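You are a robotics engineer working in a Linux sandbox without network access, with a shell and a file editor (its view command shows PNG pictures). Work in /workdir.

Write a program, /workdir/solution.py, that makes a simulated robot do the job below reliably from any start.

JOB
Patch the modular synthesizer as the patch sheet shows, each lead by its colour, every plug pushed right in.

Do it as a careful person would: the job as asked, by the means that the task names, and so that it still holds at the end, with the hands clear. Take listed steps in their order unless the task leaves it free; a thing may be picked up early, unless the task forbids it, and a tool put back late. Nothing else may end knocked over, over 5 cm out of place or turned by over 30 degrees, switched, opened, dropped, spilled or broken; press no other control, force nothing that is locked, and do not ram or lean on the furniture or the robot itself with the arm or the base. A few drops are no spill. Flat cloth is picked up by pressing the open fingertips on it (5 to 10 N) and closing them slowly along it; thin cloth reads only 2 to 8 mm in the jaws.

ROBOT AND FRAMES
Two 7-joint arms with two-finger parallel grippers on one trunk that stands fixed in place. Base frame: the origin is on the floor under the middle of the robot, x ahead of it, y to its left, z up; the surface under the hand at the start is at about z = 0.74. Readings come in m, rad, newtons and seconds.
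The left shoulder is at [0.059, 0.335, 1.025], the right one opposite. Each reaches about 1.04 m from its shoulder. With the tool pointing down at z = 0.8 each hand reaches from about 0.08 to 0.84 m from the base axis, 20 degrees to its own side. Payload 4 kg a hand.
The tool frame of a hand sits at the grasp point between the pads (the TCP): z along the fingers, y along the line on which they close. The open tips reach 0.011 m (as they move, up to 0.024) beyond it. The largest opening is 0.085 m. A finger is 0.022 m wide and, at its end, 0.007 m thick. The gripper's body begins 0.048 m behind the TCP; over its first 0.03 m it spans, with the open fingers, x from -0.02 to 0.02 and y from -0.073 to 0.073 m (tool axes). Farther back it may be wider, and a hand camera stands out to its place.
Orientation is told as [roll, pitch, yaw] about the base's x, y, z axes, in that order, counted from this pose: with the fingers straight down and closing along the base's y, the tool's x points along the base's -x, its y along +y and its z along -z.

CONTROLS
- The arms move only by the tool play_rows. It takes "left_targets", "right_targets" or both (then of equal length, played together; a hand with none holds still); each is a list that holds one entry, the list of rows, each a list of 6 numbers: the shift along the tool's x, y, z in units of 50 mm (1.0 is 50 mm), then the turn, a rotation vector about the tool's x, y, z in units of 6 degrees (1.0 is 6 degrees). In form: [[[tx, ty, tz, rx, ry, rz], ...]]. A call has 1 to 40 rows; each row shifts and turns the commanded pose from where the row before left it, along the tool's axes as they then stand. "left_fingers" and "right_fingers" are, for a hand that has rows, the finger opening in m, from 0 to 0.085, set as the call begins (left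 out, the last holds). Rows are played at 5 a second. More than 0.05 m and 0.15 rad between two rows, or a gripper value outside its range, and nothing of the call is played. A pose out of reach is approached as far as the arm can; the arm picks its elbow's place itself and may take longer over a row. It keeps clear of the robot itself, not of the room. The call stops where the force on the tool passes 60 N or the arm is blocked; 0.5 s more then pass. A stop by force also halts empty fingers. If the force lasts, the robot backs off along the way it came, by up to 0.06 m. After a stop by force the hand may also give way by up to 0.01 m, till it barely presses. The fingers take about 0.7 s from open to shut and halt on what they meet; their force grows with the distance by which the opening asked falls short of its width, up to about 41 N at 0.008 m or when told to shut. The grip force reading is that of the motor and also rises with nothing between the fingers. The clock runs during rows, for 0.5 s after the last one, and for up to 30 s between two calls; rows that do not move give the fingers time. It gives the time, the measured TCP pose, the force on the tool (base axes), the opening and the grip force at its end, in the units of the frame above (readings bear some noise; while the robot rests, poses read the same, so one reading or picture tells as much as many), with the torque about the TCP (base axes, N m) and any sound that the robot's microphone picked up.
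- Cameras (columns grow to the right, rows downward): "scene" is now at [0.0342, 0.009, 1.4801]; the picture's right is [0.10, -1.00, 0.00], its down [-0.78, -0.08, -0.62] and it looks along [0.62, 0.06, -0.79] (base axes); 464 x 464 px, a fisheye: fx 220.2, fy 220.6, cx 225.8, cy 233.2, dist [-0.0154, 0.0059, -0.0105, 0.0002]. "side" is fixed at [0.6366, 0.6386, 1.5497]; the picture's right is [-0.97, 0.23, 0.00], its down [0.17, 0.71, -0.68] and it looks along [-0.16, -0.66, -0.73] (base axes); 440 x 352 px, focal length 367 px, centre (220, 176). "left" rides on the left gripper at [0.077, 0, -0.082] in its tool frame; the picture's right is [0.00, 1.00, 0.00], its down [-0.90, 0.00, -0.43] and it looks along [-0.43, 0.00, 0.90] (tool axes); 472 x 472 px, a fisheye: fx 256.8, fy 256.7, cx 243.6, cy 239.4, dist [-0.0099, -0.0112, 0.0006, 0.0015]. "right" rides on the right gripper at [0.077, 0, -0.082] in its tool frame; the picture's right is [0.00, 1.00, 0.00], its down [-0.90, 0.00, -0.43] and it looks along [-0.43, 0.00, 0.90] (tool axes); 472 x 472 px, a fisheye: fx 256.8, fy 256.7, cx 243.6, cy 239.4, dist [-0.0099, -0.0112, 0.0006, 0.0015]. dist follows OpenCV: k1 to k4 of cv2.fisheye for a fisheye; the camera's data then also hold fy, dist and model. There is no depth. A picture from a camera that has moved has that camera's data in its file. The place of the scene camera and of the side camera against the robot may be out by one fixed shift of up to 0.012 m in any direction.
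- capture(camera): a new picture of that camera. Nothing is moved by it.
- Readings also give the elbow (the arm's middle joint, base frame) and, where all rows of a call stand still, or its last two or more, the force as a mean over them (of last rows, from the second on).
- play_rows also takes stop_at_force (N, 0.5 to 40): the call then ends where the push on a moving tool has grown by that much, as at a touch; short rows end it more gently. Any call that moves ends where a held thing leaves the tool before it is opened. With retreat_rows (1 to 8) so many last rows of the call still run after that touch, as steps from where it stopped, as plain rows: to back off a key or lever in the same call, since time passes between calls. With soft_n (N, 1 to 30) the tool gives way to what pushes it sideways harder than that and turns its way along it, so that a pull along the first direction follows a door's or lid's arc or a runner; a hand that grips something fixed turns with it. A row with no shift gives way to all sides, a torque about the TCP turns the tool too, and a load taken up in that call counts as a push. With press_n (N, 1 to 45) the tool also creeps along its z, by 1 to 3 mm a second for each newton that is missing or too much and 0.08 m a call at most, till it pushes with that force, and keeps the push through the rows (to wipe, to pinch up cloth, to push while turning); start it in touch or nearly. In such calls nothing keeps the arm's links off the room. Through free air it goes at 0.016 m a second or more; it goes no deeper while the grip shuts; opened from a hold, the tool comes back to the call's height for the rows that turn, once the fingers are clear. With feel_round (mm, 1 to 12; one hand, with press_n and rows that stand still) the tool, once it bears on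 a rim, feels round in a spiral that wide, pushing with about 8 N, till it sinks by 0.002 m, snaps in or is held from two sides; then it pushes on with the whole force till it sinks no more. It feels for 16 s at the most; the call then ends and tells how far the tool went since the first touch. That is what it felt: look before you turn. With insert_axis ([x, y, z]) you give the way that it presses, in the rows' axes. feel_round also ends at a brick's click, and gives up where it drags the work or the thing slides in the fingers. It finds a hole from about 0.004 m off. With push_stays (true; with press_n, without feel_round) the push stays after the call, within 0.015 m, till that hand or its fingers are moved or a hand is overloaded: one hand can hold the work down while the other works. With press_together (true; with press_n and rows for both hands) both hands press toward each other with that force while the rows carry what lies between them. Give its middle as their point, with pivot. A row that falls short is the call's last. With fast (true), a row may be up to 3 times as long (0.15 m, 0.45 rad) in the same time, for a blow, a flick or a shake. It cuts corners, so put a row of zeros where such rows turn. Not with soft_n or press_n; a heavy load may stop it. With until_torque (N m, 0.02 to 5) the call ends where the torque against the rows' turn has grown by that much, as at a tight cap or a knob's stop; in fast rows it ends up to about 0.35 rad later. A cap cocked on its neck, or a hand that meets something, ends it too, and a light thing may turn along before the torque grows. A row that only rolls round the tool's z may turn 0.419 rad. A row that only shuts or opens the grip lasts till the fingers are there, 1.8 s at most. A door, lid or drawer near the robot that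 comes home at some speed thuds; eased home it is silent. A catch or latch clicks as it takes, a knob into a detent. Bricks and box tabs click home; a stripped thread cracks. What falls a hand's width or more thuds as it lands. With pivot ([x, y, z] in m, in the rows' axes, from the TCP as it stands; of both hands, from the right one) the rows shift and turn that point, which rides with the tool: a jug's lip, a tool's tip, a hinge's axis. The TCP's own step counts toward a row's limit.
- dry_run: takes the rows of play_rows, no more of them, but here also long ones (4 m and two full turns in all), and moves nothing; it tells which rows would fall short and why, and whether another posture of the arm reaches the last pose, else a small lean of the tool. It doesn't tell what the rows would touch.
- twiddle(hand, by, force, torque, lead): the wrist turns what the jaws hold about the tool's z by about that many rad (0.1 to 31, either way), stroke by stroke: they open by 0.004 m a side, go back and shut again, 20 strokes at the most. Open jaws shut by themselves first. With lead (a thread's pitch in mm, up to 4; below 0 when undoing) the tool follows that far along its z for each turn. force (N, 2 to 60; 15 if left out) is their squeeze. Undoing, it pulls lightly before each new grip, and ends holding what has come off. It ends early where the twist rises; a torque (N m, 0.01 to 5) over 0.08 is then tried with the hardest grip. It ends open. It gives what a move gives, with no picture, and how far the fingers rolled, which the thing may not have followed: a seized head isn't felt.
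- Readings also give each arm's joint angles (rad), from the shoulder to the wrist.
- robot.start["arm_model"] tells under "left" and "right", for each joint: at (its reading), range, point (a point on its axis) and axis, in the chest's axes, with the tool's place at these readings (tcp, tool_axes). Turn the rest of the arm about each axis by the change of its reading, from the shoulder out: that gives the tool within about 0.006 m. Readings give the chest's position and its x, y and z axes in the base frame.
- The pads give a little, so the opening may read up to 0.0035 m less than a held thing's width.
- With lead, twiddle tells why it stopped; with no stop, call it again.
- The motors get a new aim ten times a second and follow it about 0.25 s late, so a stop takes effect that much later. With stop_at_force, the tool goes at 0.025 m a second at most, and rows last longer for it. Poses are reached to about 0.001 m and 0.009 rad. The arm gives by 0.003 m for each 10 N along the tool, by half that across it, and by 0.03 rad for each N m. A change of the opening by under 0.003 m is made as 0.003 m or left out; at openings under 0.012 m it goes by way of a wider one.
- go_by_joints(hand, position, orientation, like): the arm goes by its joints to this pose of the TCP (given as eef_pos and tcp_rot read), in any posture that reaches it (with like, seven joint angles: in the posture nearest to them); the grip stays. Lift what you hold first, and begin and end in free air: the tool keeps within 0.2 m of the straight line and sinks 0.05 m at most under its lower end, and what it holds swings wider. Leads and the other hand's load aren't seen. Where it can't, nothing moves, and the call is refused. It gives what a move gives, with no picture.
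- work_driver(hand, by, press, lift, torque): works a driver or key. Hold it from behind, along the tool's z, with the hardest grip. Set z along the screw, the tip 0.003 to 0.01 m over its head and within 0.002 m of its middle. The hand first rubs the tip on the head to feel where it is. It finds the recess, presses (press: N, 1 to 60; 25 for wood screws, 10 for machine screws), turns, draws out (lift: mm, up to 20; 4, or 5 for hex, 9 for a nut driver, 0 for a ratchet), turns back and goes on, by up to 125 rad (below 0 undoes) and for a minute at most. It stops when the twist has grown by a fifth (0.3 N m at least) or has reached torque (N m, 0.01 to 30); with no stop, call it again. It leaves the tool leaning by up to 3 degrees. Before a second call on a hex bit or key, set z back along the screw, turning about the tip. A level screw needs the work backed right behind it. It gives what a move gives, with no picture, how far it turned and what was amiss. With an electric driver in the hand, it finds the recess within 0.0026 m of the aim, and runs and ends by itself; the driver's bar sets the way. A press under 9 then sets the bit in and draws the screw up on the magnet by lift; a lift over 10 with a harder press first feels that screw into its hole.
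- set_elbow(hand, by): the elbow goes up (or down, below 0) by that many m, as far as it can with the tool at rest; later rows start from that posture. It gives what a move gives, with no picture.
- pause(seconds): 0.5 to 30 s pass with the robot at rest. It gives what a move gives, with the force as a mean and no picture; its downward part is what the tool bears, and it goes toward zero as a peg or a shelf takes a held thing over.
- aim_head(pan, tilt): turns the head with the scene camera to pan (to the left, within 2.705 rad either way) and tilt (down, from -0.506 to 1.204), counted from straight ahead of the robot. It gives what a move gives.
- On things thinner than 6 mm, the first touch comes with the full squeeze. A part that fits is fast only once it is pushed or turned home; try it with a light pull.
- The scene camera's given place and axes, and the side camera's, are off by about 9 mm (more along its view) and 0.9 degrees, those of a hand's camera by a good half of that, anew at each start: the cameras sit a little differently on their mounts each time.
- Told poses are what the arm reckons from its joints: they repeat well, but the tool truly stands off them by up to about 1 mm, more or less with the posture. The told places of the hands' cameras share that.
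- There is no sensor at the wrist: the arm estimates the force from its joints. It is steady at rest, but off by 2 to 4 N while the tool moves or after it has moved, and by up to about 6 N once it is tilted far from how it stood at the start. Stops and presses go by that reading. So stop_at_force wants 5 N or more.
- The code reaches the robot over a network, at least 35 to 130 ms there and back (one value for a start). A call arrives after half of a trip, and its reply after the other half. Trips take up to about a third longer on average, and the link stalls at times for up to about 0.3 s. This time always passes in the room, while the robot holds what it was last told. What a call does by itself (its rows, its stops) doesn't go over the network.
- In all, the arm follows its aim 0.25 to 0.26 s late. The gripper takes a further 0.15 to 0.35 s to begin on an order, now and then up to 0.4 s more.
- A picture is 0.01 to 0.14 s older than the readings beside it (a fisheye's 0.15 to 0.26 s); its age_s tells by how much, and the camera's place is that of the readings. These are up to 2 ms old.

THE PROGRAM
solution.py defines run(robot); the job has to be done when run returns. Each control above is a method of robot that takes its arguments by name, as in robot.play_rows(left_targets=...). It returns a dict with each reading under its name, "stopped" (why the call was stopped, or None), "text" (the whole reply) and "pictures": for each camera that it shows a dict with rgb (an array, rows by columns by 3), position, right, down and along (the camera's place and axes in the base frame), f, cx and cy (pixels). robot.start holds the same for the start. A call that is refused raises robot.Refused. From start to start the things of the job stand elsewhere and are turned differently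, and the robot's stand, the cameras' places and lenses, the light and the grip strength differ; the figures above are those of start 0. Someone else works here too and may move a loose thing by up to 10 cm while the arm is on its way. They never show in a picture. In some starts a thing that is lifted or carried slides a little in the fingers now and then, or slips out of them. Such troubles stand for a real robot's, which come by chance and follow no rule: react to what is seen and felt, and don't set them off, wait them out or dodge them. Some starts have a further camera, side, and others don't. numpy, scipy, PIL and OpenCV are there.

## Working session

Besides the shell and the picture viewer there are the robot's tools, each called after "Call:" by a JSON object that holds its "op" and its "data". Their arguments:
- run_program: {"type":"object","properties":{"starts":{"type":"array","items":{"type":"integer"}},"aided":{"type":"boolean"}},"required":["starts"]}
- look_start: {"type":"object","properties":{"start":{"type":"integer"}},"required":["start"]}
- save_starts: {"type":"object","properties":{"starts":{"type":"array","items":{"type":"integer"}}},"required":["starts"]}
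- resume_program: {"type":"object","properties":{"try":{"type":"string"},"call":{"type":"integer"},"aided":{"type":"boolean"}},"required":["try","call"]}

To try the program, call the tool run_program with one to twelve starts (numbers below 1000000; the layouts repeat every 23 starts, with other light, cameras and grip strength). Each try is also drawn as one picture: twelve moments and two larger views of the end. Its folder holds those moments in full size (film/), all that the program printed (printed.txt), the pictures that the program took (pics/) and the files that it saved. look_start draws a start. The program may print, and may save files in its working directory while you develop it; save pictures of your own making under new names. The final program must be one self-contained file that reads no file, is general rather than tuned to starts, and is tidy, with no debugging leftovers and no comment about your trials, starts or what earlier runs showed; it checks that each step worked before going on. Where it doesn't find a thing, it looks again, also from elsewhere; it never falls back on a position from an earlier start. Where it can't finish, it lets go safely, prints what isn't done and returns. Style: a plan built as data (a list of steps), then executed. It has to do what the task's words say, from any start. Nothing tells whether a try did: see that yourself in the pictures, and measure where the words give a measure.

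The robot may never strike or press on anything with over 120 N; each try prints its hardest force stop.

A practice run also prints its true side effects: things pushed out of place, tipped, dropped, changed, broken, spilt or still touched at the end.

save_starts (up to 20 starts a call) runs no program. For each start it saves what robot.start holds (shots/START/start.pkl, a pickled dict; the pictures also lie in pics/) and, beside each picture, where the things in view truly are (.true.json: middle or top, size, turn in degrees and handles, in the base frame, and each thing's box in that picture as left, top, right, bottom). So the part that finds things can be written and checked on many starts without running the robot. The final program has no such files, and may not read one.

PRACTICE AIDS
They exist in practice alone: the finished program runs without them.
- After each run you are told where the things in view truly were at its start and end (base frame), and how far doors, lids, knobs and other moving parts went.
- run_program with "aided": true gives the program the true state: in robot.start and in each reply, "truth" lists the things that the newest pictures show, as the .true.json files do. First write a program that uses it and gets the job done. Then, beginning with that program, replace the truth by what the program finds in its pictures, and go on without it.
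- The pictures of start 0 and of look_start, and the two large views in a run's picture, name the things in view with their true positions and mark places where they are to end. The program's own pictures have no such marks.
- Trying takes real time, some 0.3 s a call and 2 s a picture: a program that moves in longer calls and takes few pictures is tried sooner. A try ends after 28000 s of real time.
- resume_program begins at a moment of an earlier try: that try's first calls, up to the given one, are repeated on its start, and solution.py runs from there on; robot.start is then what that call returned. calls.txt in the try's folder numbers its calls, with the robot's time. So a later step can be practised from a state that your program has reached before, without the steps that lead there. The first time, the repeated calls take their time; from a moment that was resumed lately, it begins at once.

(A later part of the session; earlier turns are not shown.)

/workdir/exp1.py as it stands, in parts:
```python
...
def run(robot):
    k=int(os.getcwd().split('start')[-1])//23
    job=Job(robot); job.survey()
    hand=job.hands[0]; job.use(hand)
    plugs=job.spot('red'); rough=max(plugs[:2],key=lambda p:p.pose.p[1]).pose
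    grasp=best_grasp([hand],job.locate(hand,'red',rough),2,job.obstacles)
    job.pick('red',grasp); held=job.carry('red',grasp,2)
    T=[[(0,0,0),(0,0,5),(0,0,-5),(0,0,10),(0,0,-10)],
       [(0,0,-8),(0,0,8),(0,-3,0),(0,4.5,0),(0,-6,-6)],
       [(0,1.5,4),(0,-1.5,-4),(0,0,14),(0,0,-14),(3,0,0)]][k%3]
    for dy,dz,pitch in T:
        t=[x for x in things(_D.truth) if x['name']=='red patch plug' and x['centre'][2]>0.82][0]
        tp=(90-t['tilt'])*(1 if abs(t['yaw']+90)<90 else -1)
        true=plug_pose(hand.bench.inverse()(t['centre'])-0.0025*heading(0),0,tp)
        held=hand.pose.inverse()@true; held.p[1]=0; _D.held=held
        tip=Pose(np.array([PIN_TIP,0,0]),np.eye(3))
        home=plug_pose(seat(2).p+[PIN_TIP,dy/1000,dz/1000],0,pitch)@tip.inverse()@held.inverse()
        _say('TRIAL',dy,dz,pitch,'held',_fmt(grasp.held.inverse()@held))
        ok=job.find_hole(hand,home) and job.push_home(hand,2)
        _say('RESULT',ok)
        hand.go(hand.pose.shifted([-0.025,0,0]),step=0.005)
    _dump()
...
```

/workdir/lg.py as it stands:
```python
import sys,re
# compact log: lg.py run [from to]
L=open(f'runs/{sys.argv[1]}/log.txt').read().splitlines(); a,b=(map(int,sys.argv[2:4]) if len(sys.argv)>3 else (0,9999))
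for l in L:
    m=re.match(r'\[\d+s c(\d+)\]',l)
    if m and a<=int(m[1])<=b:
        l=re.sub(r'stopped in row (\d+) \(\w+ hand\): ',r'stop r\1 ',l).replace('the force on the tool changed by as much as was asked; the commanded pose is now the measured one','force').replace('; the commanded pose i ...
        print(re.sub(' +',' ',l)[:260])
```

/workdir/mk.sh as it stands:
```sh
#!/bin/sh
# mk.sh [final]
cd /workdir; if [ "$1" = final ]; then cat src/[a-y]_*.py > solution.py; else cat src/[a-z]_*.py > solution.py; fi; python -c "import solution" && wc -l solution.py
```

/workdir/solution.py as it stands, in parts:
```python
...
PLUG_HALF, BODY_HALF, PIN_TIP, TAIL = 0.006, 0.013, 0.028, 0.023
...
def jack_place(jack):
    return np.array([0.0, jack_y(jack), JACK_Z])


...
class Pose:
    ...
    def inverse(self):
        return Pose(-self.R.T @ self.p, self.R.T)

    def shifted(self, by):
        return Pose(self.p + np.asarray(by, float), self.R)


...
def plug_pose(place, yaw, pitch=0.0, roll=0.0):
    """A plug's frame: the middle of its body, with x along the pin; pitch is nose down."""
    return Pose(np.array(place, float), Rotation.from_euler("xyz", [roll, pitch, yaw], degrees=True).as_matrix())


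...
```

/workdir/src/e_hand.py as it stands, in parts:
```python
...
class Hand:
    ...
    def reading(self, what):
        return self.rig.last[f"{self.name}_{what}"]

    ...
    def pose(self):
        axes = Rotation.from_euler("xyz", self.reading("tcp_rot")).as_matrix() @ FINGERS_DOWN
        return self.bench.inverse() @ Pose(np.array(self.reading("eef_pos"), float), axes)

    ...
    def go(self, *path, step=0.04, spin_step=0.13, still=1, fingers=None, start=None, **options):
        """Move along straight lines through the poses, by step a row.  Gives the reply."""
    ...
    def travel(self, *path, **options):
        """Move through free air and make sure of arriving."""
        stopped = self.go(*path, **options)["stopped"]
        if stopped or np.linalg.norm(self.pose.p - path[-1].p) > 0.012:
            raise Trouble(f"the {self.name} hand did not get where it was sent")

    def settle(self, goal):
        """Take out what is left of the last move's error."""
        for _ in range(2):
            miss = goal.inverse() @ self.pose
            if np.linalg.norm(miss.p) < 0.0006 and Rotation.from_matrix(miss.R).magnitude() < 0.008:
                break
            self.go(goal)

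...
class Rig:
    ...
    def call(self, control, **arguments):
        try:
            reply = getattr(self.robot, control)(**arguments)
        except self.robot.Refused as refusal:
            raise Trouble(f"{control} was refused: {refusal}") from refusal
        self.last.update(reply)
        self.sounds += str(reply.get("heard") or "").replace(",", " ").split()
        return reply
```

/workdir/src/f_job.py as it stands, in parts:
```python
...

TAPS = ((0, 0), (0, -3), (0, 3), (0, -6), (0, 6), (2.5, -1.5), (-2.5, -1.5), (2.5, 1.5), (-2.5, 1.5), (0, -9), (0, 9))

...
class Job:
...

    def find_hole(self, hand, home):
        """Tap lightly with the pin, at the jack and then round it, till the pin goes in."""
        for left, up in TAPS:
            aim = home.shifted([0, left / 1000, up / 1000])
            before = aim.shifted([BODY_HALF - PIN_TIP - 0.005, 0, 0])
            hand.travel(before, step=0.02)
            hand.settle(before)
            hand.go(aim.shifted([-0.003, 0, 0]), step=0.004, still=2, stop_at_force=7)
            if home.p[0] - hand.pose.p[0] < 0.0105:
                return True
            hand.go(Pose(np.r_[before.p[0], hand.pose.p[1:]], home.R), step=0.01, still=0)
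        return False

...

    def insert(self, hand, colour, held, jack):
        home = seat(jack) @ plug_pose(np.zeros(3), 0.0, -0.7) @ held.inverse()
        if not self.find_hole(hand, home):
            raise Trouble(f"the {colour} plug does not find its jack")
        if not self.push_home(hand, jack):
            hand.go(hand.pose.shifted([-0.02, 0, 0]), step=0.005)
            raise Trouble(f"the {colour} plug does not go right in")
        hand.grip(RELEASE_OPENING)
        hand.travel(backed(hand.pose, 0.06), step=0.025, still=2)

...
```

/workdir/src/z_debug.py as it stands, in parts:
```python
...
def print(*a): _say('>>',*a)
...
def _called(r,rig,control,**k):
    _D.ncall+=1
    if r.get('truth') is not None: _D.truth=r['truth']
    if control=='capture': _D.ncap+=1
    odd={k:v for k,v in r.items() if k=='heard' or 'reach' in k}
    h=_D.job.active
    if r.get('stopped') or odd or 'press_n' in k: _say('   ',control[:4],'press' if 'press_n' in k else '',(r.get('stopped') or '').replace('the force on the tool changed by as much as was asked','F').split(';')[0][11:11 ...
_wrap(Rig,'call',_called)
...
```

```bash
cd /workdir && for k in 0 23 46; do echo == $k; python lg.py 017_start$k 30 999 | sed -n '/TRIAL/,$p' | cut -c1-170; done
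```

```text
== 0
[65s c31] TRIAL 0 0 0 held (-0.1,0.0,0.1) y-0.0 p0.0
[70s c35] play row 6 (left hand): F (-24.0,150.2,108.4) y-0.0 p0.3 [0.6, 1.4, -1.9] [-0.26, -0.27, -0.02] TRUE (-23.9,149.8,108.0) y0 t0
[71s c36] play press {'heard': 'snap'} (-15.6,150.3,108.5) y0.0 p0.8 [-12.2, 1.6, 1.7] [-0.08, -0.31, 0.22] TRUE (-14.9,149.8,108.0) y0 t1
[71s c36] RESULT True
[73s c37] play {'heard': 'pop'} (-35.7,149.9,107.8) y-0.0 p0.4 [-0.8, 1.2, -2.3] [-0.25, -0.41, 0.0] TRUE (-34.9,149.8,108.0) y0 t0
[73s c37] TRIAL 0 0 5 held (0.7,0.0,0.3) y-0.0 p-0.4
[76s c39] play row 6 (left hand): F (-22.2,150.2,110.5) y-0.0 p5.1 [2.0, 0.3, -3.4] [-0.46, -0.41, 0.0] TRUE (-22.9,149.8,110.0) y0 t5
[77s c40] play press (-22.0,150.1,111.1) y-0.0 p6.5 [-22.7, 3.6, 5.0] [-0.23, -0.24, 0.12] TRUE (-22.9,149.8,111.0) y0 t7
[79s c41] play press {'heard': 'snap'} (-14.6,150.1,108.8) y0.2 p1.2 [-20.3, 3.9, 4.1] [-0.45, -0.04, 0.09] TRUE (-14.9,149.8,108.0) y0 t1
[79s c41] RESULT True
[81s c42] play {'heard': 'pop'} (-30.9,150.2,108.8) y0.2 p0.3 [-0.2, 0.8, -2.3] [-0.1, -0.04, 0.08] TRUE (-30.9,150.8,108.0) y0 t0
[81s c42] TRIAL 0 0 -5 held (0.8,-0.0,-0.5) y-0.2 p-0.7
[84s c45] play row 4 (left hand): F (-26.6,150.2,105.3) y0.1 p-5.0 [-3.0, 0.0, -1.7] [-0.19, -0.45, 0.07] TRUE (-26.9,149.8,106.0) y0 t-4
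[89s c50] play row 4 (left hand): F (-28.5,150.5,101.5) y0.0 p-5.5 [-2.9, 1.2, 0.0] [-0.36, -0.14, 0.04] TRUE (-28.9,150.8,102.0) y0 t-5
[94s c55] play row 4 (left hand): F (-28.6,150.1,108.1) y0.0 p-4.7 [-2.4, 0.4, -1.9] [-0.23, -0.42, 0.14] TRUE (-28.9,149.8,109.0) y0 t-4
[97s c58] play row 4 (left hand): F (-28.3,149.6,99.8) y0.0 p-4.6 [-4.9, 0.9, -0.9] [-0.14, -0.51, 0.09] TRUE (-28.9,149.8,100.0) y0 t-4
[102s c63] play row 4 (left hand): F (-28.5,150.1,110.8) y0.1 p-4.8 [-3.2, 1.4, -1.6] [-0.42, -0.49, 0.05] TRUE (-28.9,149.8,111.0) y0 t-4
[105s c66] play row 4 (left hand): F (-28.4,152.4,103.2) y-0.2 p-4.9 [-3.1, -0.5, 0.4] [-0.16, -0.13, 0.09] TRUE (-28.9,152.8,104.0) y0 t-4
[108s c69] play row 4 (left hand): F (-28.5,147.8,104.1) y0.0 p-5.0 [-2.7, -0.1, -1.2] [-0.09, -0.17, 0.06] TRUE (-28.9,147.8,105.0) y0 t-5
[113s c74] play row 4 (left hand): F (-28.6,152.4,106.3) y-0.1 p-4.8 [-2.8, -0.3, -1.0] [-0.18, -0.38, 0.1] TRUE (-28.9,152.8,107.0) y0 t-4
[118s c79] play row 4 (left hand): F (-28.1,148.6,106.2) y-0.1 p-5.0 [-1.9, 2.9, -1.4] [-0.43, -0.01, -0.07] TRUE (-28.9,148.8,107.0) y0 t-5
[123s c84] play row 5 (left hand): F (-28.2,149.9,96.2) y-0.2 p-5.0 [-3.6, -0.5, -1.3] [-0.09, -0.46, 0.26] TRUE (-28.9,149.8,97.0) y0 t-5
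[128s c89] play row 4 (left hand): F (-28.6,148.9,114.9) y-0.1 p-4.9 [-4.1, 0.0, -0.8] [-0.1, -0.46, 0.08] TRUE (-28.9,148.8,115.0) y0 t-4
[129s c90] RESULT False
[130s c91] TRIAL 0 0 10 held (0.9,0.0,0.4) y-0.1 p-0.3
[135s c95] play row 5 (left hand): F (-25.3,149.9,113.3) y0.1 p10.1 [-1.6, 1.4, -1.0] [-0.25, 0.02, 0.04] TRUE (-25.9,149.8,112.0) y0 t10
[140s c100] play row 4 (left hand): F (-28.3,149.7,109.3) y-0.0 p10.0 [-2.9, 0.2, -0.1] [-0.15, -0.39, 0.04] TRUE (-28.9,149.8,109.0) y0 t10
[144s c103] play row 5 (left hand): F (-25.5,150.0,113.2) y-0.1 p10.2 [-2.6, 1.3, -1.9] [-0.29, -0.25, 0.09] TRUE (-25.9,149.8,112.0) y0 t10
[149s c108] play row 5 (left hand): F (-28.1,149.8,105.7) y0.2 p10.4 [-0.7, 1.1, 1.3] [-0.36, 0.05, 0.06] TRUE (-28.9,149.8,105.0) y0 t10
[154s c113] play row 4 (left hand): F (-28.1,149.5,118.6) y0.0 p10.1 [-3.3, 1.0, -1.2] [-0.27, -0.43, 0.11] TRUE (-28.9,149.8,118.0) y0 t10
[159s c118] play row 4 (left hand): F (-28.2,152.5,111.3) y0.2 p10.0 [-2.1, 0.2, 0.0] [-0.27, -0.08, 0.2] TRUE (-28.9,152.8,110.0) y0 t10
[164s c123] play row 4 (left hand): F (-28.2,147.8,111.8) y-0.4 p10.4 [-0.9, 2.2, -1.0] [-0.46, -0.07, 0.08] TRUE (-28.9,147.9,111.0) y-1 t10
[169s c128] play row 4 (left hand): F (-28.2,152.4,114.9) y0.3 p10.2 [-2.9, 0.5, -0.8] [-0.21, -0.27, -0.01] TRUE (-28.9,152.8,114.0) y0 t10
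[172s c131] play row 4 (left hand): F (-28.1,147.4,115.1) y-0.1 p9.9 [-1.5, 1.4, -1.2] [-0.44, -0.01, 0.02] TRUE (-28.9,147.8,114.0) y0 t10
[176s c135] play row 4 (left hand): F (-28.0,149.8,102.6) y-0.1 p10.2 [-1.4, 1.2, -0.9] [-0.37, -0.06, 0.18] TRUE (-28.9,149.8,102.0) y0 t10
[180s c139] play row 4 (left hand): F (-28.1,149.7,121.5) y0.4 p10.0 [-1.9, 0.9, -1.4] [-0.41, -0.06, -0.01] TRUE (-28.9,149.8,121.0) y0 t10
[181s c140] RESULT False
[182s c141] TRIAL 0 0 -10 held (0.5,-0.0,-0.3) y0.1 p-0.2
[187s c145] play row 5 (left hand): F (-26.1,150.3,103.1) y0.0 p-9.7 [-3.6, 0.3, 0.3] [-0.07, -0.33, 0.11] TRUE (-25.9,149.8,104.0) y0 t-10
[190s c148] play row 4 (left hand): F (-28.2,150.1,101.5) y0.1 p-10.0 [-4.5, 1.2, 0.0] [-0.41, -0.64, 0.11] TRUE (-28.9,149.8,102.0) y0 t-10
[195s c153] play row 4 (left hand): F (-28.7,149.9,105.8) y-0.0 p-10.3 [-3.5, -1.0, -1.3] [-0.05, -0.39, 0.18] TRUE (-28.9,149.8,106.0) y0 t-10
[200s c158] play row 4 (left hand): F (-28.4,148.9,96.8) y0.1 p-9.6 [-5.4, -0.2, -1.9] [-0.24, -0.66, 0.37] TRUE (-28.9,148.8,97.0) y0 t-10
[204s c162] play row 4 (left hand): F (-28.3,150.1,109.4) y0.1 p-10.1 [-4.1, -0.3, -0.2] [-0.07, -0.32, 0.07] TRUE (-28.9,149.8,110.0) y0 t-10
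[208s c166] play row 4 (left hand): F (-28.5,153.4,101.6) y0.1 p-9.8 [-1.5, 1.3, -1.6] [-0.32, -0.33, 0.12] TRUE (-28.9,152.8,102.0) y0 t-10
[211s c169] play row 4 (left hand): F (-28.6,147.6,102.3) y0.0 p-10.0 [-2.7, 0.3, -1.0] [-0.25, -0.38, 0.15] TRUE (-28.9,147.8,103.0) y0 t-10
[215s c172] play row 5 (left hand): F (-25.9,150.4,103.0) y-0.5 p-10.0 [-3.0, -1.7, -1.4] [-0.18, -0.18, 0.13] TRUE (-25.9,150.8,104.0) y0 t-10
[219s c176] play row 4 (left hand): F (-28.6,147.4,104.9) y-0.2 p-9.9 [-3.5, 0.7, -0.6] [-0.3, -0.38, 0.04] TRUE (-28.9,146.8,105.0) y0 t-10
[224s c181] play row 5 (left hand): F (-28.3,148.9,93.1) y-0.0 p-10.0 [-4.7, -0.6, 0.2] [-0.14, -0.3, 0.29] TRUE (-28.9,148.8,94.0) y0 t-10
[228s c185] play row 4 (left hand): F (-28.2,150.6,111.5) y0.0 p-10.1 [-3.9, 1.4, -1.9] [-0.3, -0.42, 0.27] TRUE (-28.9,150.8,112.0) y0 t-10
[229s c186] RESULT False
== 23
[67s c31] TRIAL 0 0 -8 held (0.3,0.0,-0.7) y-0.1 p0.7
[72s c35] play row 5 (left hand): F (-25.5,149.9,103.4) y-0.2 p-7.9 [0.5, -1.1, -1.2] [0.07, 0.07, 0.11] TRUE (-26.0,149.4,104.0) y-0 t-8
[76s c39] play row 4 (left hand): F (-27.4,149.3,102.1) y-0.2 p-8.3 [0.2, -2.6, -1.9] [0.29, -0.35, 0.11] TRUE (-27.0,149.4,103.0) y-0 t-9
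[79s c42] play row 4 (left hand): F (-27.9,149.4,107.2) y-0.0 p-7.7 [-1.2, -0.8, -1.0] [0.19, -0.3, 0.07] TRUE (-28.0,149.4,108.0) y-0 t-8
[83s c46] play row 5 (left hand): F (-27.9,149.7,97.3) y0.1 p-7.7 [-2.0, -1.2, -1.2] [0.16, -0.59, 0.08] TRUE (-28.0,149.4,98.0) y-0 t-8
[89s c51] play row 4 (left hand): F (-27.7,149.4,110.3) y0.1 p-8.0 [0.9, 0.7, -0.2] [-0.1, 0.18, 0.02] TRUE (-28.0,149.4,111.0) y-0 t-9
[92s c54] play row 5 (left hand): F (-28.0,151.6,102.2) y-0.1 p-7.7 [1.6, 0.5, -1.4] [-0.15, -0.16, -0.07] TRUE (-28.0,151.4,103.0) y-0 t-8
[96s c57] play row 5 (left hand): F (-26.9,148.8,103.3) y0.2 p-7.7 [0.9, 1.2, -2.1] [-0.1, -0.16, 0.0] TRUE (-27.1,148.4,104.0) y1 t-9
[101s c62] play row 4 (left hand): F (-27.9,151.6,105.3) y-0.4 p-8.1 [-1.4, -0.8, -2.2] [0.07, -0.16, 0.05] TRUE (-28.0,151.4,106.0) y-0 t-9
[105s c66] play row 5 (left hand): F (-27.7,147.6,105.7) y0.1 p-8.2 [-0.7, -1.3, -1.2] [0.16, -0.09, 0.16] TRUE (-28.1,147.4,107.0) y-0 t-9
[110s c71] play row 5 (left hand): F (-27.6,150.6,94.7) y0.1 p-8.1 [-1.8, -0.9, 0.8] [0.26, -0.23, -0.02] TRUE (-28.0,150.4,96.0) y-0 t-9
[116s c76] play row 5 (left hand): F (-27.5,150.4,112.7) y-0.1 p-7.6 [-2.0, -0.3, -2.4] [0.16, -0.45, -0.03] TRUE (-28.0,150.4,114.0) y-0 t-8
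[117s c77] RESULT False
[119s c78] TRIAL 0 0 8 held (0.4,0.0,-0.1) y-0.0 p-0.0
[124s c82] play row 5 (left hand): F (-25.4,149.9,111.9) y0.2 p7.9 [-1.3, -1.5, -0.8] [0.18, -0.14, 0.18] TRUE (-26.0,149.4,112.0) y-0 t8
[127s c85] play row 5 (left hand): F (-27.6,150.1,108.0) y-0.2 p8.2 [-1.0, -0.7, -1.0] [0.16, -0.31, 0.1] TRUE (-28.0,149.4,108.0) y-0 t8
[132s c90] play row 4 (left hand): F (-27.6,150.1,114.2) y-0.2 p8.4 [-1.0, 0.0, -1.4] [-0.09, -0.13, 0.18] TRUE (-28.0,149.4,114.0) y-0 t8
[138s c95] play row 5 (left hand): F (-27.3,150.7,105.6) y0.2 p8.4 [0.7, 0.6, -1.9] [-0.07, 0.1, 0.04] TRUE (-28.0,150.4,105.0) y-0 t8
[143s c100] play row 5 (left hand): F (-27.3,149.8,117.7) y-0.2 p8.1 [-2.9, -0.2, -3.0] [0.0, -0.29, 0.11] TRUE (-28.0,149.4,117.0) y-0 t8
[146s c103] play row 5 (left hand): F (-27.7,151.9,109.3) y0.6 p7.8 [-2.0, 0.3, 1.1] [-0.24, -0.19, -0.04] TRUE (-28.0,151.4,109.0) y1 t8
[151s c108] play row 4 (left hand): F (-27.7,147.1,110.0) y-0.1 p8.1 [-1.7, -0.3, 0.5] [-0.08, -0.19, 0.07] TRUE (-28.1,146.4,110.0) y-0 t8
[155s c111] play row 5 (left hand): F (-27.6,152.6,112.0) y-0.1 p8.3 [0.2, -2.0, -0.4] [0.2, -0.04, 0.15] TRUE (-28.0,152.4,112.0) y-0 t8
[159s c115] play row 4 (left hand): F (-27.3,147.6,113.7) y-0.1 p8.4 [-1.6, 1.2, 0.9] [-0.25, 0.03, -0.02] TRUE (-28.1,147.4,113.0) y-0 t8
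[162s c118] play row 5 (left hand): F (-27.5,149.8,101.8) y-0.1 p8.2 [-0.2, -1.6, -0.6] [-0.01, 0.18, 0.04] TRUE (-28.0,149.4,102.0) y-0 t8
[166s c121] play row 5 (left hand): F (-27.3,149.4,120.4) y0.5 p8.1 [-0.5, 0.0, -1.2] [0.08, -0.23, -0.01] TRUE (-28.0,149.4,120.0) y1 t8
[166s c122] RESULT False
[168s c123] TRIAL 0 -3 0 held (0.2,0.0,-0.2) y0.1 p-0.0
[171s c125] play row 4 (left hand): F (-28.0,149.7,105.9) y0.0 p-0.2 [-1.4, -0.7, 1.3] [0.09, -0.22, 0.06] TRUE (-28.0,149.4,106.0) y-0 t0
[174s c128] play row 5 (left hand): F (-28.0,149.4,100.7) y0.0 p0.4 [-0.5, 0.4, -1.5] [-0.02, -0.32, -0.06] TRUE (-28.0,149.4,101.0) y-0 t0
[180s c133] play row 6 (left hand): F (-22.3,149.9,108.0) y0.0 p0.4 [1.1, -1.0, 0.6] [0.1, -0.38, 0.08] TRUE (-22.0,149.4,108.0) y-0 t0
[181s c134] play press {'heard': 'snap'} (-14.3,149.9,108.2) y0.0 p0.9 [-10.6, 1.7, 4.2] [-0.02, -0.01, 0.08] TRUE (-14.0,149.4,108.0) y-0 t1
[181s c134] RESULT True
[183s c135] play {'heard': 'pop'} (-33.5,149.7,107.7) y0.1 p0.6 [0.5, -0.6, -2.0] [0.17, -0.15, -0.14] TRUE (-34.0,149.4,108.0) y-0 t0
[183s c135] TRIAL 0 4.5 0 held (-0.3,-0.0,0.1) y-0.0 p-0.6
[187s c139] play row 4 (left hand): F (-28.6,150.1,112.5) y-0.0 p-0.0 [-0.4, 0.3, -0.8] [-0.07, 0.05, -0.16] TRUE (-28.0,149.4,112.0) y-0 t0
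[191s c142] play row 5 (left hand): F (-23.6,150.1,108.4) y-0.2 p0.2 [1.3, -0.7, -3.1] [-0.09, -0.33, 0.04] TRUE (-23.0,149.4,108.0) y-0 t1
[192s c143] play press {'heard': 'snap'} (-14.7,150.1,108.7) y-0.2 p0.3 [-10.9, 0.1, -0.5] [0.03, -0.03, 0.13] TRUE (-14.0,149.4,108.0) y-0 t1
[192s c143] RESULT True
[194s c144] play {'heard': 'pop'} (-33.9,150.9,109.7) y-0.1 p-0.2 [-0.2, -0.5, -1.6] [0.24, -0.34, -0.09] TRUE (-33.0,150.4,110.0) y-0 t0
[194s c144] TRIAL 0 -6 -6 held (0.5,-0.0,0.4) y0.0 p-0.4
[197s c146] play row 5 (left hand): F (-27.7,149.7,97.8) y0.2 p-5.8 [0.0, 0.5, 0.1] [-0.08, -0.15, 0.01] TRUE (-28.0,149.4,98.0) y-0 t-6
[201s c150] play row 5 (left hand): F (-27.9,149.8,95.1) y0.0 p-5.9 [-0.3, 1.5, -0.7] [-0.2, -0.05, -0.1] TRUE (-28.0,149.4,95.0) y-0 t-6
[206s c155] play row 4 (left hand): F (-28.0,150.0,101.7) y-0.1 p-5.9 [-0.1, 1.1, -2.8] [-0.03, -0.3, -0.02] TRUE (-28.0,149.4,101.0) y-0 t-6
[210s c158] play row 4 (left hand): F (-27.9,149.8,92.9) y-0.0 p-5.8 [-2.9, 0.9, -0.1] [-0.1, -0.45, -0.07] TRUE (-28.0,149.4,93.0) y-0 t-6
[214s c162] play row 4 (left hand): F (-27.0,150.5,104.8) y-0.0 p-6.0 [1.1, -1.5, -1.9] [0.17, -0.22, 0.14] TRUE (-27.0,150.4,105.0) y-0 t-6
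[217s c165] play row 5 (left hand): F (-27.9,152.2,97.4) y0.5 p-5.7 [-1.4, -0.6, 0.2] [0.04, -0.12, -0.02] TRUE (-28.0,152.4,97.0) y1 t-5
[222s c170] play row 5 (left hand): F (-27.8,147.1,96.6) y-0.0 p-6.1 [-1.0, -0.7, -1.8] [0.17, -0.17, 0.04] TRUE (-28.1,146.4,96.0) y-0 t-6
[226s c173] play row 5 (left hand): F (-27.7,152.8,99.4) y-0.0 p-5.8 [-1.9, -0.9, -1.3] [0.18, -0.39, 0.07] TRUE (-28.0,152.4,99.0) y-0 t-6
[229s c176] play row 5 (left hand): F (-27.6,147.4,99.7) y-0.1 p-5.7 [0.2, -0.5, -0.9] [0.02, -0.01, 0.11] TRUE (-28.1,147.4,99.0) y-0 t-5
[234s c181] play row 4 (left hand): F (-28.0,150.3,90.2) y0.0 p-6.1 [-1.0, 0.1, -0.6] [0.16, -0.22, 0.0] TRUE (-28.0,150.4,90.0) y-0 t-6
[239s c185] play row 6 (left hand): F (-24.4,149.9,106.1) y-0.1 p-5.3 [-2.7, -0.1, -3.0] [-0.03, -0.59, 0.06] TRUE (-25.0,149.4,106.0) y-0 t-5
[240s c186] play press (-21.0,149.7,106.4) y-0.1 p-4.4 [-22.1, 3.0, 3.7] [0.0, -0.15, -0.01] TRUE (-21.0,149.4,106.0) y-0 t-5
[242s c187] play press (-20.5,149.7,104.7) y0.0 p-9.1 [-22.9, 3.6, 7.9] [-0.13, 0.61, 0.03] TRUE (-21.0,149.4,105.0) y-0 t-8
[244s c188] play press {'heard': 'snap'} (-13.8,149.9,108.7) y0.0 p0.3 [-19.5, 3.2, 5.8] [-0.22, -0.08, -0.18] TRUE (-14.0,149.4,108.0) y-0 t1
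[244s c188] RESULT True
[246s c189] play {'heard': 'pop'} (-28.5,149.9,106.8) y0.0 p-0.5 [0.0, -1.7, -2.7] [0.26, -0.42, 0.2] TRUE (-29.0,149.4,106.0) y-0 t0
== 46
[68s c31] TRIAL 0 1.5 4 held (0.9,-0.0,-0.7) y-0.2 p-0.1
[72s c33] play row 7 (left hand): F (-20.1,150.4,109.7) y-0.1 p4.6 [2.5, -2.4, -0.4] [0.09, -0.22, 0.17] TRUE (-20.5,150.7,110.0) y-0 t5
[73s c34] play press (-20.2,150.3,110.1) y-0.0 p6.0 [-21.9, 0.7, 6.4] [0.27, 0.05, 0.2] TRUE (-20.5,150.7,110.0) y-0 t6
[75s c35] play press {'heard': 'snap'} (-13.2,150.3,108.0) y-0.1 p1.2 [-23.6, 0.2, 6.4] [0.3, 0.01, 0.15] TRUE (-13.5,150.7,108.0) y-0 t1
[75s c35] RESULT True
[76s c36] play {'heard': 'pop'} (-26.6,150.2,108.5) y-0.0 p-0.2 [1.0, -3.4, 1.1] [0.35, 0.21, 0.16] TRUE (-27.5,150.7,109.0) y-0 t0
[76s c36] TRIAL 0 -1.5 -4 held (-0.0,-0.0,-0.2) y-0.2 p0.1
[79s c38] play row 4 (left hand): F (-28.0,150.2,104.2) y-0.0 p-3.8 [-0.1, -1.8, 0.6] [0.14, -0.05, 0.03] TRUE (-27.5,150.7,104.0) y-0 t-4
[82s c41] play row 5 (left hand): F (-28.0,149.7,100.7) y-0.0 p-3.8 [-0.7, -2.4, 1.8] [0.29, -0.05, 0.1] TRUE (-27.5,150.7,101.0) y-0 t-4
[86s c44] play row 6 (left hand): F (-24.4,150.1,106.0) y0.0 p-3.7 [-2.2, -1.3, 0.5] [0.04, -0.17, 0.18] TRUE (-23.5,150.7,106.0) y-0 t-4
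[87s c45] play press (-20.5,150.3,106.2) y0.1 p-2.8 [-20.7, -0.8, 6.6] [0.23, -0.06, 0.31] TRUE (-20.5,150.7,107.0) y-0 t-4
[89s c46] play press (-19.6,150.3,104.9) y0.2 p-7.4 [-24.3, 0.5, 9.5] [0.37, 0.43, 0.27] TRUE (-19.5,150.7,106.0) y1 t-6
[91s c47] play press {'heard': 'snap'} (-13.6,150.2,108.0) y-0.1 p2.0 [-19.9, -0.8, 9.0] [0.34, 0.05, 0.21] TRUE (-13.5,150.7,109.0) y-0 t2
[91s c47] RESULT True
[93s c48] play {'heard': 'pop'} (-28.7,150.3,106.8) y-0.1 p1.1 [0.2, -3.3, 0.7] [0.4, -0.06, 0.16] TRUE (-29.5,150.7,107.0) y-0 t1
[93s c48] TRIAL 0 0 14 held (-0.8,-0.0,-0.1) y-0.2 p0.0
[95s c50] play row 5 (left hand): F (-25.4,150.2,114.3) y0.1 p14.3 [-2.7, -0.8, 2.8] [0.13, -0.11, -0.04] TRUE (-24.5,150.7,114.0) y-0 t14
[101s c55] play row 4 (left hand): F (-27.5,149.3,110.2) y0.1 p14.2 [-0.3, -2.4, 1.7] [0.41, 0.06, -0.02] TRUE (-27.5,149.7,110.0) y-0 t14
[106s c60] play row 5 (left hand): F (-27.6,149.5,117.4) y0.1 p14.5 [-0.4, -0.9, 0.0] [0.13, -0.09, -0.1] TRUE (-27.5,149.7,117.0) y-0 t14
[111s c65] play row 5 (left hand): F (-27.5,149.2,108.4) y-0.0 p13.8 [-1.1, -2.4, 0.6] [0.24, -0.05, -0.03] TRUE (-26.5,149.7,108.0) y-0 t13
[116s c70] play row 5 (left hand): F (-27.3,149.0,120.5) y-0.1 p14.2 [-2.2, -3.4, 2.5] [0.42, 0.05, 0.08] TRUE (-26.5,149.7,120.0) y-0 t14
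[121s c75] play row 5 (left hand): F (-27.5,152.4,113.1) y-0.2 p14.4 [-1.7, -0.7, 1.8] [-0.03, -0.12, 0.0] TRUE (-26.5,152.7,113.0) y-0 t14
[125s c79] play row 4 (left hand): F (-27.7,147.4,113.4) y0.0 p14.0 [-1.6, -2.4, 2.2] [0.37, 0.04, 0.11] TRUE (-27.5,147.7,113.0) y-0 t14
[130s c83] play row 5 (left hand): F (-27.7,151.9,116.7) y0.0 p14.1 [-2.0, -2.4, 0.9] [0.27, -0.09, 0.08] TRUE (-27.5,152.7,116.0) y-0 t14
[135s c88] play row 4 (left hand): F (-27.6,147.3,116.8) y0.1 p14.1 [-2.7, -1.2, 1.9] [0.13, -0.16, 0.08] TRUE (-27.5,147.7,116.0) y-0 t14
[139s c92] play row 4 (left hand): F (-27.3,149.8,106.1) y-0.1 p14.1 [-1.5, -2.4, 0.6] [0.13, -0.06, -0.04] TRUE (-26.5,150.7,106.0) y-0 t14
[144s c97] play row 5 (left hand): F (-27.5,149.3,123.2) y-0.1 p14.5 [-0.6, -1.9, 1.6] [0.21, -0.12, -0.1] TRUE (-26.5,149.7,123.0) y-0 t14
[145s c98] RESULT False
[147s c99] TRIAL 0 0 -14 held (-0.2,-0.0,-0.2) y-0.5 p-0.7
[151s c102] play row 4 (left hand): F (-24.8,150.2,100.7) y0.1 p-14.2 [-0.7, -3.9, 0.8] [0.33, -0.02, 0.31] TRUE (-25.5,150.7,102.0) y1 t-14
[155s c106] play row 5 (left hand): F (-26.9,150.1,97.9) y-0.5 p-13.7 [-1.3, -3.1, 0.6] [0.5, -0.21, 0.35] TRUE (-27.5,150.7,99.0) y-0 t-13
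[160s c111] play row 4 (left hand): F (-27.0,150.4,104.3) y0.1 p-14.0 [-0.5, -1.9, 0.6] [0.16, 0.07, 0.11] TRUE (-27.5,150.7,105.0) y1 t-14
[165s c115] play row 5 (left hand): F (-26.8,150.7,95.1) y0.1 p-14.0 [-2.7, -5.7, 0.6] [0.61, -0.13, 0.58] TRUE (-26.5,150.7,96.0) y1 t-14
[170s c120] play row 5 (left hand): F (-26.7,149.6,107.5) y0.0 p-14.0 [-1.0, -3.4, 0.6] [0.5, -0.18, 0.39] TRUE (-26.5,150.7,109.0) y1 t-14
[175s c125] play row 5 (left hand): F (-26.8,152.4,99.6) y0.0 p-14.0 [-2.5, -4.5, 0.1] [0.51, -0.32, 0.39] TRUE (-27.5,152.7,101.0) y1 t-14
[179s c129] play row 5 (left hand): F (-26.9,147.1,99.2) y0.0 p-14.0 [-0.7, -3.8, 1.7] [0.48, 0.01, 0.27] TRUE (-27.5,147.7,100.0) y-0 t-14
[184s c133] play row 5 (left hand): F (-26.7,153.0,102.2) y0.0 p-13.8 [-0.8, -3.1, 1.9] [0.27, -0.11, 0.3] TRUE (-27.5,153.7,103.0) y1 t-14
[189s c138] play row 5 (left hand): F (-27.1,148.0,101.5) y-0.4 p-13.9 [-0.5, -3.0, 1.4] [0.2, -0.08, 0.44] TRUE (-27.5,148.7,103.0) y-0 t-14
[193s c142] play row 5 (left hand): F (-26.7,150.3,92.0) y0.2 p-13.8 [-1.4, -3.5, 1.1] [0.33, -0.02, 0.47] TRUE (-26.5,150.7,93.0) y1 t-14
[197s c146] play row 5 (left hand): F (-26.7,150.2,109.8) y0.1 p-14.0 [-2.7, -3.7, 1.5] [0.33, -0.07, 0.44] TRUE (-26.5,150.7,111.0) y1 t-14
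[198s c147] RESULT False
[200s c148] TRIAL 3 0 0 held (-0.8,0.0,0.8) y-0.4 p-0.6
[204s c151] play row 4 (left hand): F (-28.5,153.5,108.8) y-0.1 p0.4 [-1.3, -3.8, 1.7] [0.41, 0.09, 0.15] TRUE (-27.5,153.7,108.0) y-0 t0
[208s c155] play row 5 (left hand): F (-28.5,152.4,105.0) y-0.1 p0.1 [-0.9, -2.8, 1.7] [0.32, -0.06, 0.12] TRUE (-27.5,152.7,105.0) y-0 t0
[213s c160] play row 4 (left hand): F (-28.3,152.9,110.6) y-0.2 p-0.0 [-1.5, -4.3, 2.4] [0.7, 0.11, 0.27] TRUE (-27.5,153.7,110.0) y-0 t0
[216s c163] play row 4 (left hand): F (-28.5,153.3,102.2) y-0.1 p0.2 [-2.6, -2.7, 1.7] [0.33, -0.05, 0.2] TRUE (-27.5,153.7,102.0) y-0 t0
[221s c167] play row 4 (left hand): F (-28.3,153.3,114.1) y-0.2 p0.2 [-1.6, -1.8, 0.4] [0.23, -0.11, 0.1] TRUE (-27.5,153.7,114.0) y-0 t0
[226s c172] play row 4 (left hand): F (-28.2,155.0,106.9) y0.3 p0.1 [-1.2, -3.5, 0.3] [0.32, -0.14, 0.2] TRUE (-27.5,155.7,107.0) y1 t0
[229s c175] play row 4 (left hand): F (-28.1,149.9,107.0) y-0.0 p0.0 [-1.6, -2.7, 2.0] [0.27, -0.07, 0.19] TRUE (-27.5,150.7,106.0) y-0 t0
[234s c180] play row 4 (left hand): F (-28.2,155.6,108.8) y-0.0 p-0.1 [-1.8, -4.1, 0.5] [0.52, -0.06, 0.29] TRUE (-27.5,155.7,109.0) y-0 t0
[239s c185] play row 5 (left hand): F (-25.7,150.2,108.8) y-0.0 p0.7 [-1.8, -2.7, 0.1] [0.19, -0.22, 0.14] TRUE (-24.5,150.7,108.0) y-0 t1
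[244s c190] play row 4 (left hand): F (-28.3,153.1,97.8) y0.3 p0.2 [-1.1, -2.4, 0.5] [0.26, 0.0, 0.14] TRUE (-27.5,153.7,98.0) y1 t0
[249s c194] play row 4 (left hand): F (-28.3,152.2,116.8) y0.3 p-0.0 [-1.2, 0.4, 2.0] [-0.1, 0.04, 0.04] TRUE (-27.5,152.7,116.0) y1 t0
[249s c195] RESULT False
```

```bash
cd /workdir && for k in 0 23 46 69 92 115; do grep -E "TRIAL|  F " runs/016_start$k/log.txt | python -c "
import sys,re
o=''
for l in sys.stdin:
    if 'TRIAL' in l: o+='\n'+re.search('TRIAL (.*) exp',l)[1].ljust(12)
    else: o+=' F%s %s%s'%(re.search('F (\d+)',l)[1],re.search(r\"'\((-?[\d.]+)\",l)[1],'*' if 'snap' in l else '')
print(o,end='')" 2>/dev/null; done
```

```text
0 0 0 0      F7 -20.9 F14 -17.9 F22 -14.9*
0 0 2 0      F7 -22.9 F14 -20.9 F22 -19.9 F32 -14.9*
0 0 4 0      F7 -27.9 F14 -20.9 F22 -20.9 F32 -20.9
0 0 7 0      F7 -28.9 F14 -21.9 F22 -21.9 F32 -21.9
0 0 10 0     F7 -24.9 F14 -23.9 F22 -22.9 F32 -22.9
0 0 15 0     F7 -28.9 F14 -28.9 F22 -27.9 F32 -23.9
0 0 0 0      F7 -20.1 F14 -19.1 F22 -14.1*
0 0 -2 0     F7 -25.1 F14 -14.1*
0 0 -4 0     F7 -23.1 F14 -21.1 F22 -20.1 F32 -18.1
0 0 -7 0     F7 -25.1 F14 -22.1 F22 -21.1 F32 -21.1
0 0 -10 0    F7 -25.1 F14 -25.1 F22 -22.1 F32 -22.1
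0 0 0 0      F7 -27.1 F14 -20.1 F22 -18.1 F32 -14.1*
0 0 0 0      F7 -19.7 F14 -14.7*
0 0.7 0 0    F7 -19.7 F14 -14.7*
0 1.4 0 0    F7 -19.7 F14 -14.7*
0 2.1 0 0    F7 -19.7 F14 -14.7*
0 2.8 0 0    F7 -27.7 F14 -27.7 F22 -13.7*
0 0 0 0      F7 -22.7 F14 -15.7 F22 -13.7*
0 0 0 0      F7 -20.9 F14 -15.9 F22 -12.9*
0 -0.7 0 0   F7 -25.9 F14 -25.9 F22 -25.9 F32 -12.9*
0 -1.4 0 0   F7 -25.9 F14 -14.9 F22 -12.9*
0 -2.1 0 0   F7 -25.9 F14 -25.9 F22 -25.9 F32 -12.9*
0 -2.8 0 0   F7 -25.9 F14 -24.9 F22 -18.9 F32 -15.9
0 0 0 0      F7 -26.9 F14 -18.9 F22 -12.9*
0.7 0 0 0    F7 -20.5 F14 -15.5*
1.4 0 0 0    F7 -23.5 F14 -16.5 F22 -14.5*
2.1 0 0 0    F7 -23.5 F14 -16.5*
-0.7 0 0 0   F7 -22.5 F14 -15.5*
-1.4 0 0 0   F7 -23.5 F14 -17.5 F22 -14.5*
-2.1 0 0 0   F7 -28.5 F14 -28.5 F22 -28.5 F32 -29.5
0 0 0 0      F7 -22.9 F14 -14.9*
0 0 0 2      F7 -22.9 F14 -14.9*
0 0 0 4      F7 -22.9 F14 -20.9 F22 -19.9 F32 -19.9
0 0 0 7      F7 -24.9 F14 -21.9 F22 -20.9 F32 -20.9
0 0 0 10     F7 -24.9 F14 -23.9 F22 -22.9 F32 -21.9
0 0 0 0      F7 -18.9 F14 -13.9*
```

```bash
cd /workdir && python - <<'E'
s=open('src/f_job.py').read()
old=s[s.index('    def find_hole(self'):s.index('    def insert(')]
new='''    def press(self, hand, path, force):
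        """Push along the jacks' axis while following the path."""
        hand.go(*path, still=2, press_n=force, insert_axis=hand.pose.R[0].tolist())

    def tap(self, hand, aim):
        """Press the pin on the panel with a slight stir, aim being the tool's pose if it went right in.  Gives the gap left."""
        before = aim.shifted([BODY_HALF - PIN_TIP - 0.004, 0, 0])
        hand.travel(Pose(np.r_[before.p[0], hand.pose.p[1:]], aim.R), before, step=0.015)
        hand.settle(before)
        hand.go(aim, step=0.004, still=0, stop_at_force=7)
        stir = ((1, 0), (0, 1), (-1, 0), (0, -1), (1, 0), (0, 1), (-1, 0), (0, -1), (0, 0))
        self.press(hand, [hand.pose.shifted([0, 0.0012 * y, 0.0012 * z]) for y, z in stir], 17)
        return aim.p[0] - hand.pose.p[0]

    def find_hole(self, hand, home):
        """Try the pin at the jack and then round it, till it goes in."""
        aims, gaps = [home.shifted([0, left / 1000, up / 1000]) for left, up in TAPS], []
        for aim in aims:
            gaps.append(self.tap(hand, aim))
            if self.rig.heard("snap") or min(gaps) < max(0.0103, max(gaps) - 0.0025):
                if not self.rig.heard("snap") and min(gaps) < gaps[-1]:
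                    self.tap(hand, aims[np.argmin(gaps)])
                return True
        return False

    def push_home(self, hand, jack):
        """Push the plug in till it snaps, rocking it up and down where it binds."""
        about, rocked = plug_pose(jack_place(jack), 0.0), 0
        for rock in (-5, 5, -10, 10, -15):
            if self.rig.heard("snap"):
                break
            self.press(hand, [about @ plug_pose(np.zeros(3), 0.0, angle) @ about.inverse() @ hand.pose
                              for angle in np.linspace(0, rock - rocked, 2 + abs(rock - rocked) // 2)[1:]], 22)
            rocked = rock
        return self.rig.heard("snap")

'''
s=s.replace(old,new)
s=s.replace("TAPS = ((0, 0), (0, -3), (0, 3), (0, -6), (0, 6), (2.5, -1.5), (-2.5, -1.5), (2.5, 1.5), (-2.5, 1.5), (0, -9), (0, 9))",
"TAPS = ((0, 0), (0, -3), (0, 3), (0, -6), (0, 6), (2.5, -1.5), (-2.5, -1.5), (2.5, 1.5), (-2.5, 1.5))")
s=s.replace('''        if not self.find_hole(hand, home):
''','''        self.rig.sounds.clear()
        if not self.find_hole(hand, home):
''')
open('src/f_job.py','w').write(s)
s=open('src/e_hand.py').read()
s=s.replace('''self.sounds += str(reply.get("heard") or "").replace(",", " ").split()
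        return reply''','''self.sounds.append(str(reply.get("heard")))
        return reply

    def heard(self, sound):
        return any(sound in heard for heard in self.sounds)''')
open('src/e_hand.py','w').write(s)
s=open('src/z_debug.py').read()
s=s.replace("if r.get('stopped') or odd or 'press_n' in k:","if (r.get('stopped') and k.get('stop_at_force')!=7) or odd or 'press_n' in k:").replace("h and h.reading('wrist_force'),h and h.reading('wrist_torque'),","h and np.round(h.reading('wrist_force')).astype(int),")
open('src/z_debug.py','w').write(s)
s=open('exp1.py').read()
s=s.replace("        ok=job","        job.rig.sounds.clear(); ok=job").replace("hand.pose.shifted([-0.025,0,0])","hand.pose.shifted([-0.03,0,0])")
open('exp1.py','w').write(s)
E
./mk.sh && cat exp1.py >> solution.py
```

```text
1053 solution.py
```

Call:
{"op": "run_program", "data": {"starts": [0,23,46], "aided": true}}

```text
start 0: the program ran to its end; ended at 149 s after 80 calls; force stops 0; side effects: patch red a is still touched; picture: runs/018_start0/film.png
truly, at the start (base frame, m): yellow patch lead middle [0.436, 0.32, 0.742]; yellow patch plug middle [0.546, 0.339, 0.746], turned -94.0 degrees; yellow patch plug middle [0.541, 0.285, 0.746], turned -94.0 degrees; green patch lead middle [0.528, 0.168, 0.743]; green patch plug middle [0.632, 0.206, 0.746], turned -84.0 degrees; green patch plug middle [0.638, 0.153, 0.746], turned -84.0 degrees; red patch lead middle [0.468, 0.091, 0.743]; red patch plug middle [0.579, 0.095, 0.746], turned -101.0 degrees; red patch plug middle [0.568, 0.043, 0.746], turned -103.0 degrees; white patch lead middle [0.557, 0.026, 0.744]; white patch plug middle [0.659, 0.082, 0.746], turned -74.0 degrees; white patch plug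 middle [0.661, 0.028, 0.746], turned -73.0 degrees; blue patch lead middle [0.558, -0.048, 0.744]; blue patch plug middle [0.661, -0.032, 0.746], turned -96.0 degrees; blue patch plug middle [0.668, -0.085, 0.746], turned -97.0 degrees; orange patch lead middle [0.591, -0.342, 0.743]
truly, at the end (base frame, m): yellow patch lead middle [0.436, 0.32, 0.742]; yellow patch plug middle [0.546, 0.339, 0.746], turned -94.0 degrees; yellow patch plug middle [0.541, 0.285, 0.746], turned -94.0 degrees; green patch lead middle [0.528, 0.168, 0.743]; green patch plug middle [0.632, 0.206, 0.746], turned -84.0 degrees; green patch plug middle [0.638, 0.153, 0.746], turned -84.0 degrees; red patch lead middle [0.564, 0.169, 0.775]; red patch plug middle [0.678, 0.17, 0.845], turned -90.0 degrees; red patch plug middle [0.58, 0.041, 0.748], turned -159.0 degrees; white patch lead middle [0.557, 0.026, 0.744]; white patch plug middle [0.659, 0.082, 0.746], turned -74.0 degrees; white patch plug middle [0.661, 0.028, 0.746], turned -73.0 degrees; blue patch lead middle [0.558, -0.048, 0.744]; blue patch plug middle [0.661, -0.032, 0.746], turned -96.0 degrees; blue patch plug middle [0.668, -0.085, 0.746], turned -97.0 degrees; orange patch lead middle [0.591, -0.342, 0.743]

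start 23: the program ran to its end; ended at 184 s after 103 calls; force stops 0; side effects: patch red a is still touched; picture: runs/018_start23/film.png
truly, at the start (base frame, m): yellow patch lead middle [0.436, 0.32, 0.742]; yellow patch plug middle [0.546, 0.339, 0.746], turned -94.0 degrees; yellow patch plug middle [0.541, 0.285, 0.746], turned -94.0 degrees; green patch lead middle [0.528, 0.168, 0.743]; green patch plug middle [0.632, 0.206, 0.746], turned -84.0 degrees; green patch plug middle [0.638, 0.153, 0.746], turned -84.0 degrees; red patch lead middle [0.468, 0.091, 0.743]; red patch plug middle [0.579, 0.095, 0.746], turned -101.0 degrees; red patch plug middle [0.568, 0.043, 0.746], turned -103.0 degrees; white patch lead middle [0.557, 0.026, 0.744]; white patch plug middle [0.659, 0.082, 0.746], turned -74.0 degrees; white patch plug middle [0.661, 0.028, 0.746], turned -73.0 degrees; blue patch lead middle [0.558, -0.048, 0.744]; blue patch plug middle [0.661, -0.032, 0.746], turned -96.0 degrees; blue patch plug middle [0.668, -0.085, 0.746], turned -97.0 degrees; orange patch lead middle [0.591, -0.342, 0.743]
truly, at the end (base frame, m): yellow patch lead middle [0.436, 0.32, 0.742]; yellow patch plug middle [0.546, 0.339, 0.746], turned -94.0 degrees; yellow patch plug middle [0.541, 0.285, 0.746], turned -94.0 degrees; green patch lead middle [0.528, 0.168, 0.743]; green patch plug middle [0.632, 0.206, 0.746], turned -84.0 degrees; green patch plug middle [0.638, 0.153, 0.746], turned -84.0 degrees; red patch lead middle [0.558, 0.168, 0.778]; red patch plug middle [0.669, 0.171, 0.848], turned -90.0 degrees; red patch plug middle [0.581, 0.04, 0.748], turned -157.0 degrees; white patch lead middle [0.557, 0.026, 0.744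]; white patch plug middle [0.659, 0.082, 0.746], turned -74.0 degrees; white patch plug middle [0.661, 0.028, 0.746], turned -73.0 degrees; blue patch lead middle [0.558, -0.048, 0.744]; blue patch plug middle [0.661, -0.032, 0.746], turned -96.0 degrees; blue patch plug middle [0.668, -0.085, 0.746], turned -97.0 degrees; orange patch lead middle [0.591, -0.342, 0.743]

start 46: the program ran to its end; ended at 158 s after 76 calls; force stops 0; side effects: patch red a is still touched; picture: runs/018_start46/film.png
truly, at the start (base frame, m): yellow patch lead middle [0.436, 0.32, 0.742]; yellow patch plug middle [0.546, 0.339, 0.746], turned -94.0 degrees; yellow patch plug middle [0.541, 0.285, 0.746], turned -94.0 degrees; green patch lead middle [0.528, 0.168, 0.743]; green patch plug middle [0.632, 0.206, 0.746], turned -84.0 degrees; green patch plug middle [0.638, 0.153, 0.746], turned -84.0 degrees; red patch lead middle [0.468, 0.091, 0.743]; red patch plug middle [0.579, 0.095, 0.746], turned -101.0 degrees; red patch plug middle [0.568, 0.043, 0.746], turned -103.0 degrees; white patch lead middle [0.557, 0.026, 0.744]; white patch plug middle [0.659, 0.082, 0.746], turned -74.0 degrees; white patch plug middle [0.661, 0.028, 0.746], turned -73.0 degrees; blue patch lead middle [0.558, -0.048, 0.744]; blue patch plug middle [0.661, -0.032, 0.746], turned -96.0 degrees; blue patch plug middle [0.668, -0.085, 0.746], turned -97.0 degrees; orange patch lead middle [0.591, -0.342, 0.743]
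truly, at the end (base frame, m): yellow patch lead middle [0.436, 0.32, 0.742]; yellow patch plug middle [0.546, 0.339, 0.746], turned -94.0 degrees; yellow patch plug middle [0.541, 0.285, 0.746], turned -94.0 degrees; green patch lead middle [0.528, 0.168, 0.743]; green patch plug middle [0.632, 0.206, 0.746], turned -84.0 degrees; green patch plug middle [0.638, 0.153, 0.746], turned -84.0 degrees; red patch lead middle [0.558, 0.169, 0.776]; red patch plug middle [0.67, 0.173, 0.848], turned -90.0 degrees; red patch plug middle [0.58, 0.04, 0.748], turned -160.0 degrees; white patch lead middle [0.557, 0.026, 0.744]; white patch plug middle [0.659, 0.082, 0.746], turned -74.0 degrees; white patch plug middle [0.661, 0.028, 0.746], turned -73.0 degrees; blue patch lead middle [0.558, -0.048, 0.744]; blue patch plug middle [0.661, -0.032, 0.746], turned -96.0 degrees; blue patch plug middle [0.668, -0.085, 0.746], turned -97.0 degrees; orange patch lead middle [0.591, -0.342, 0.743]
```

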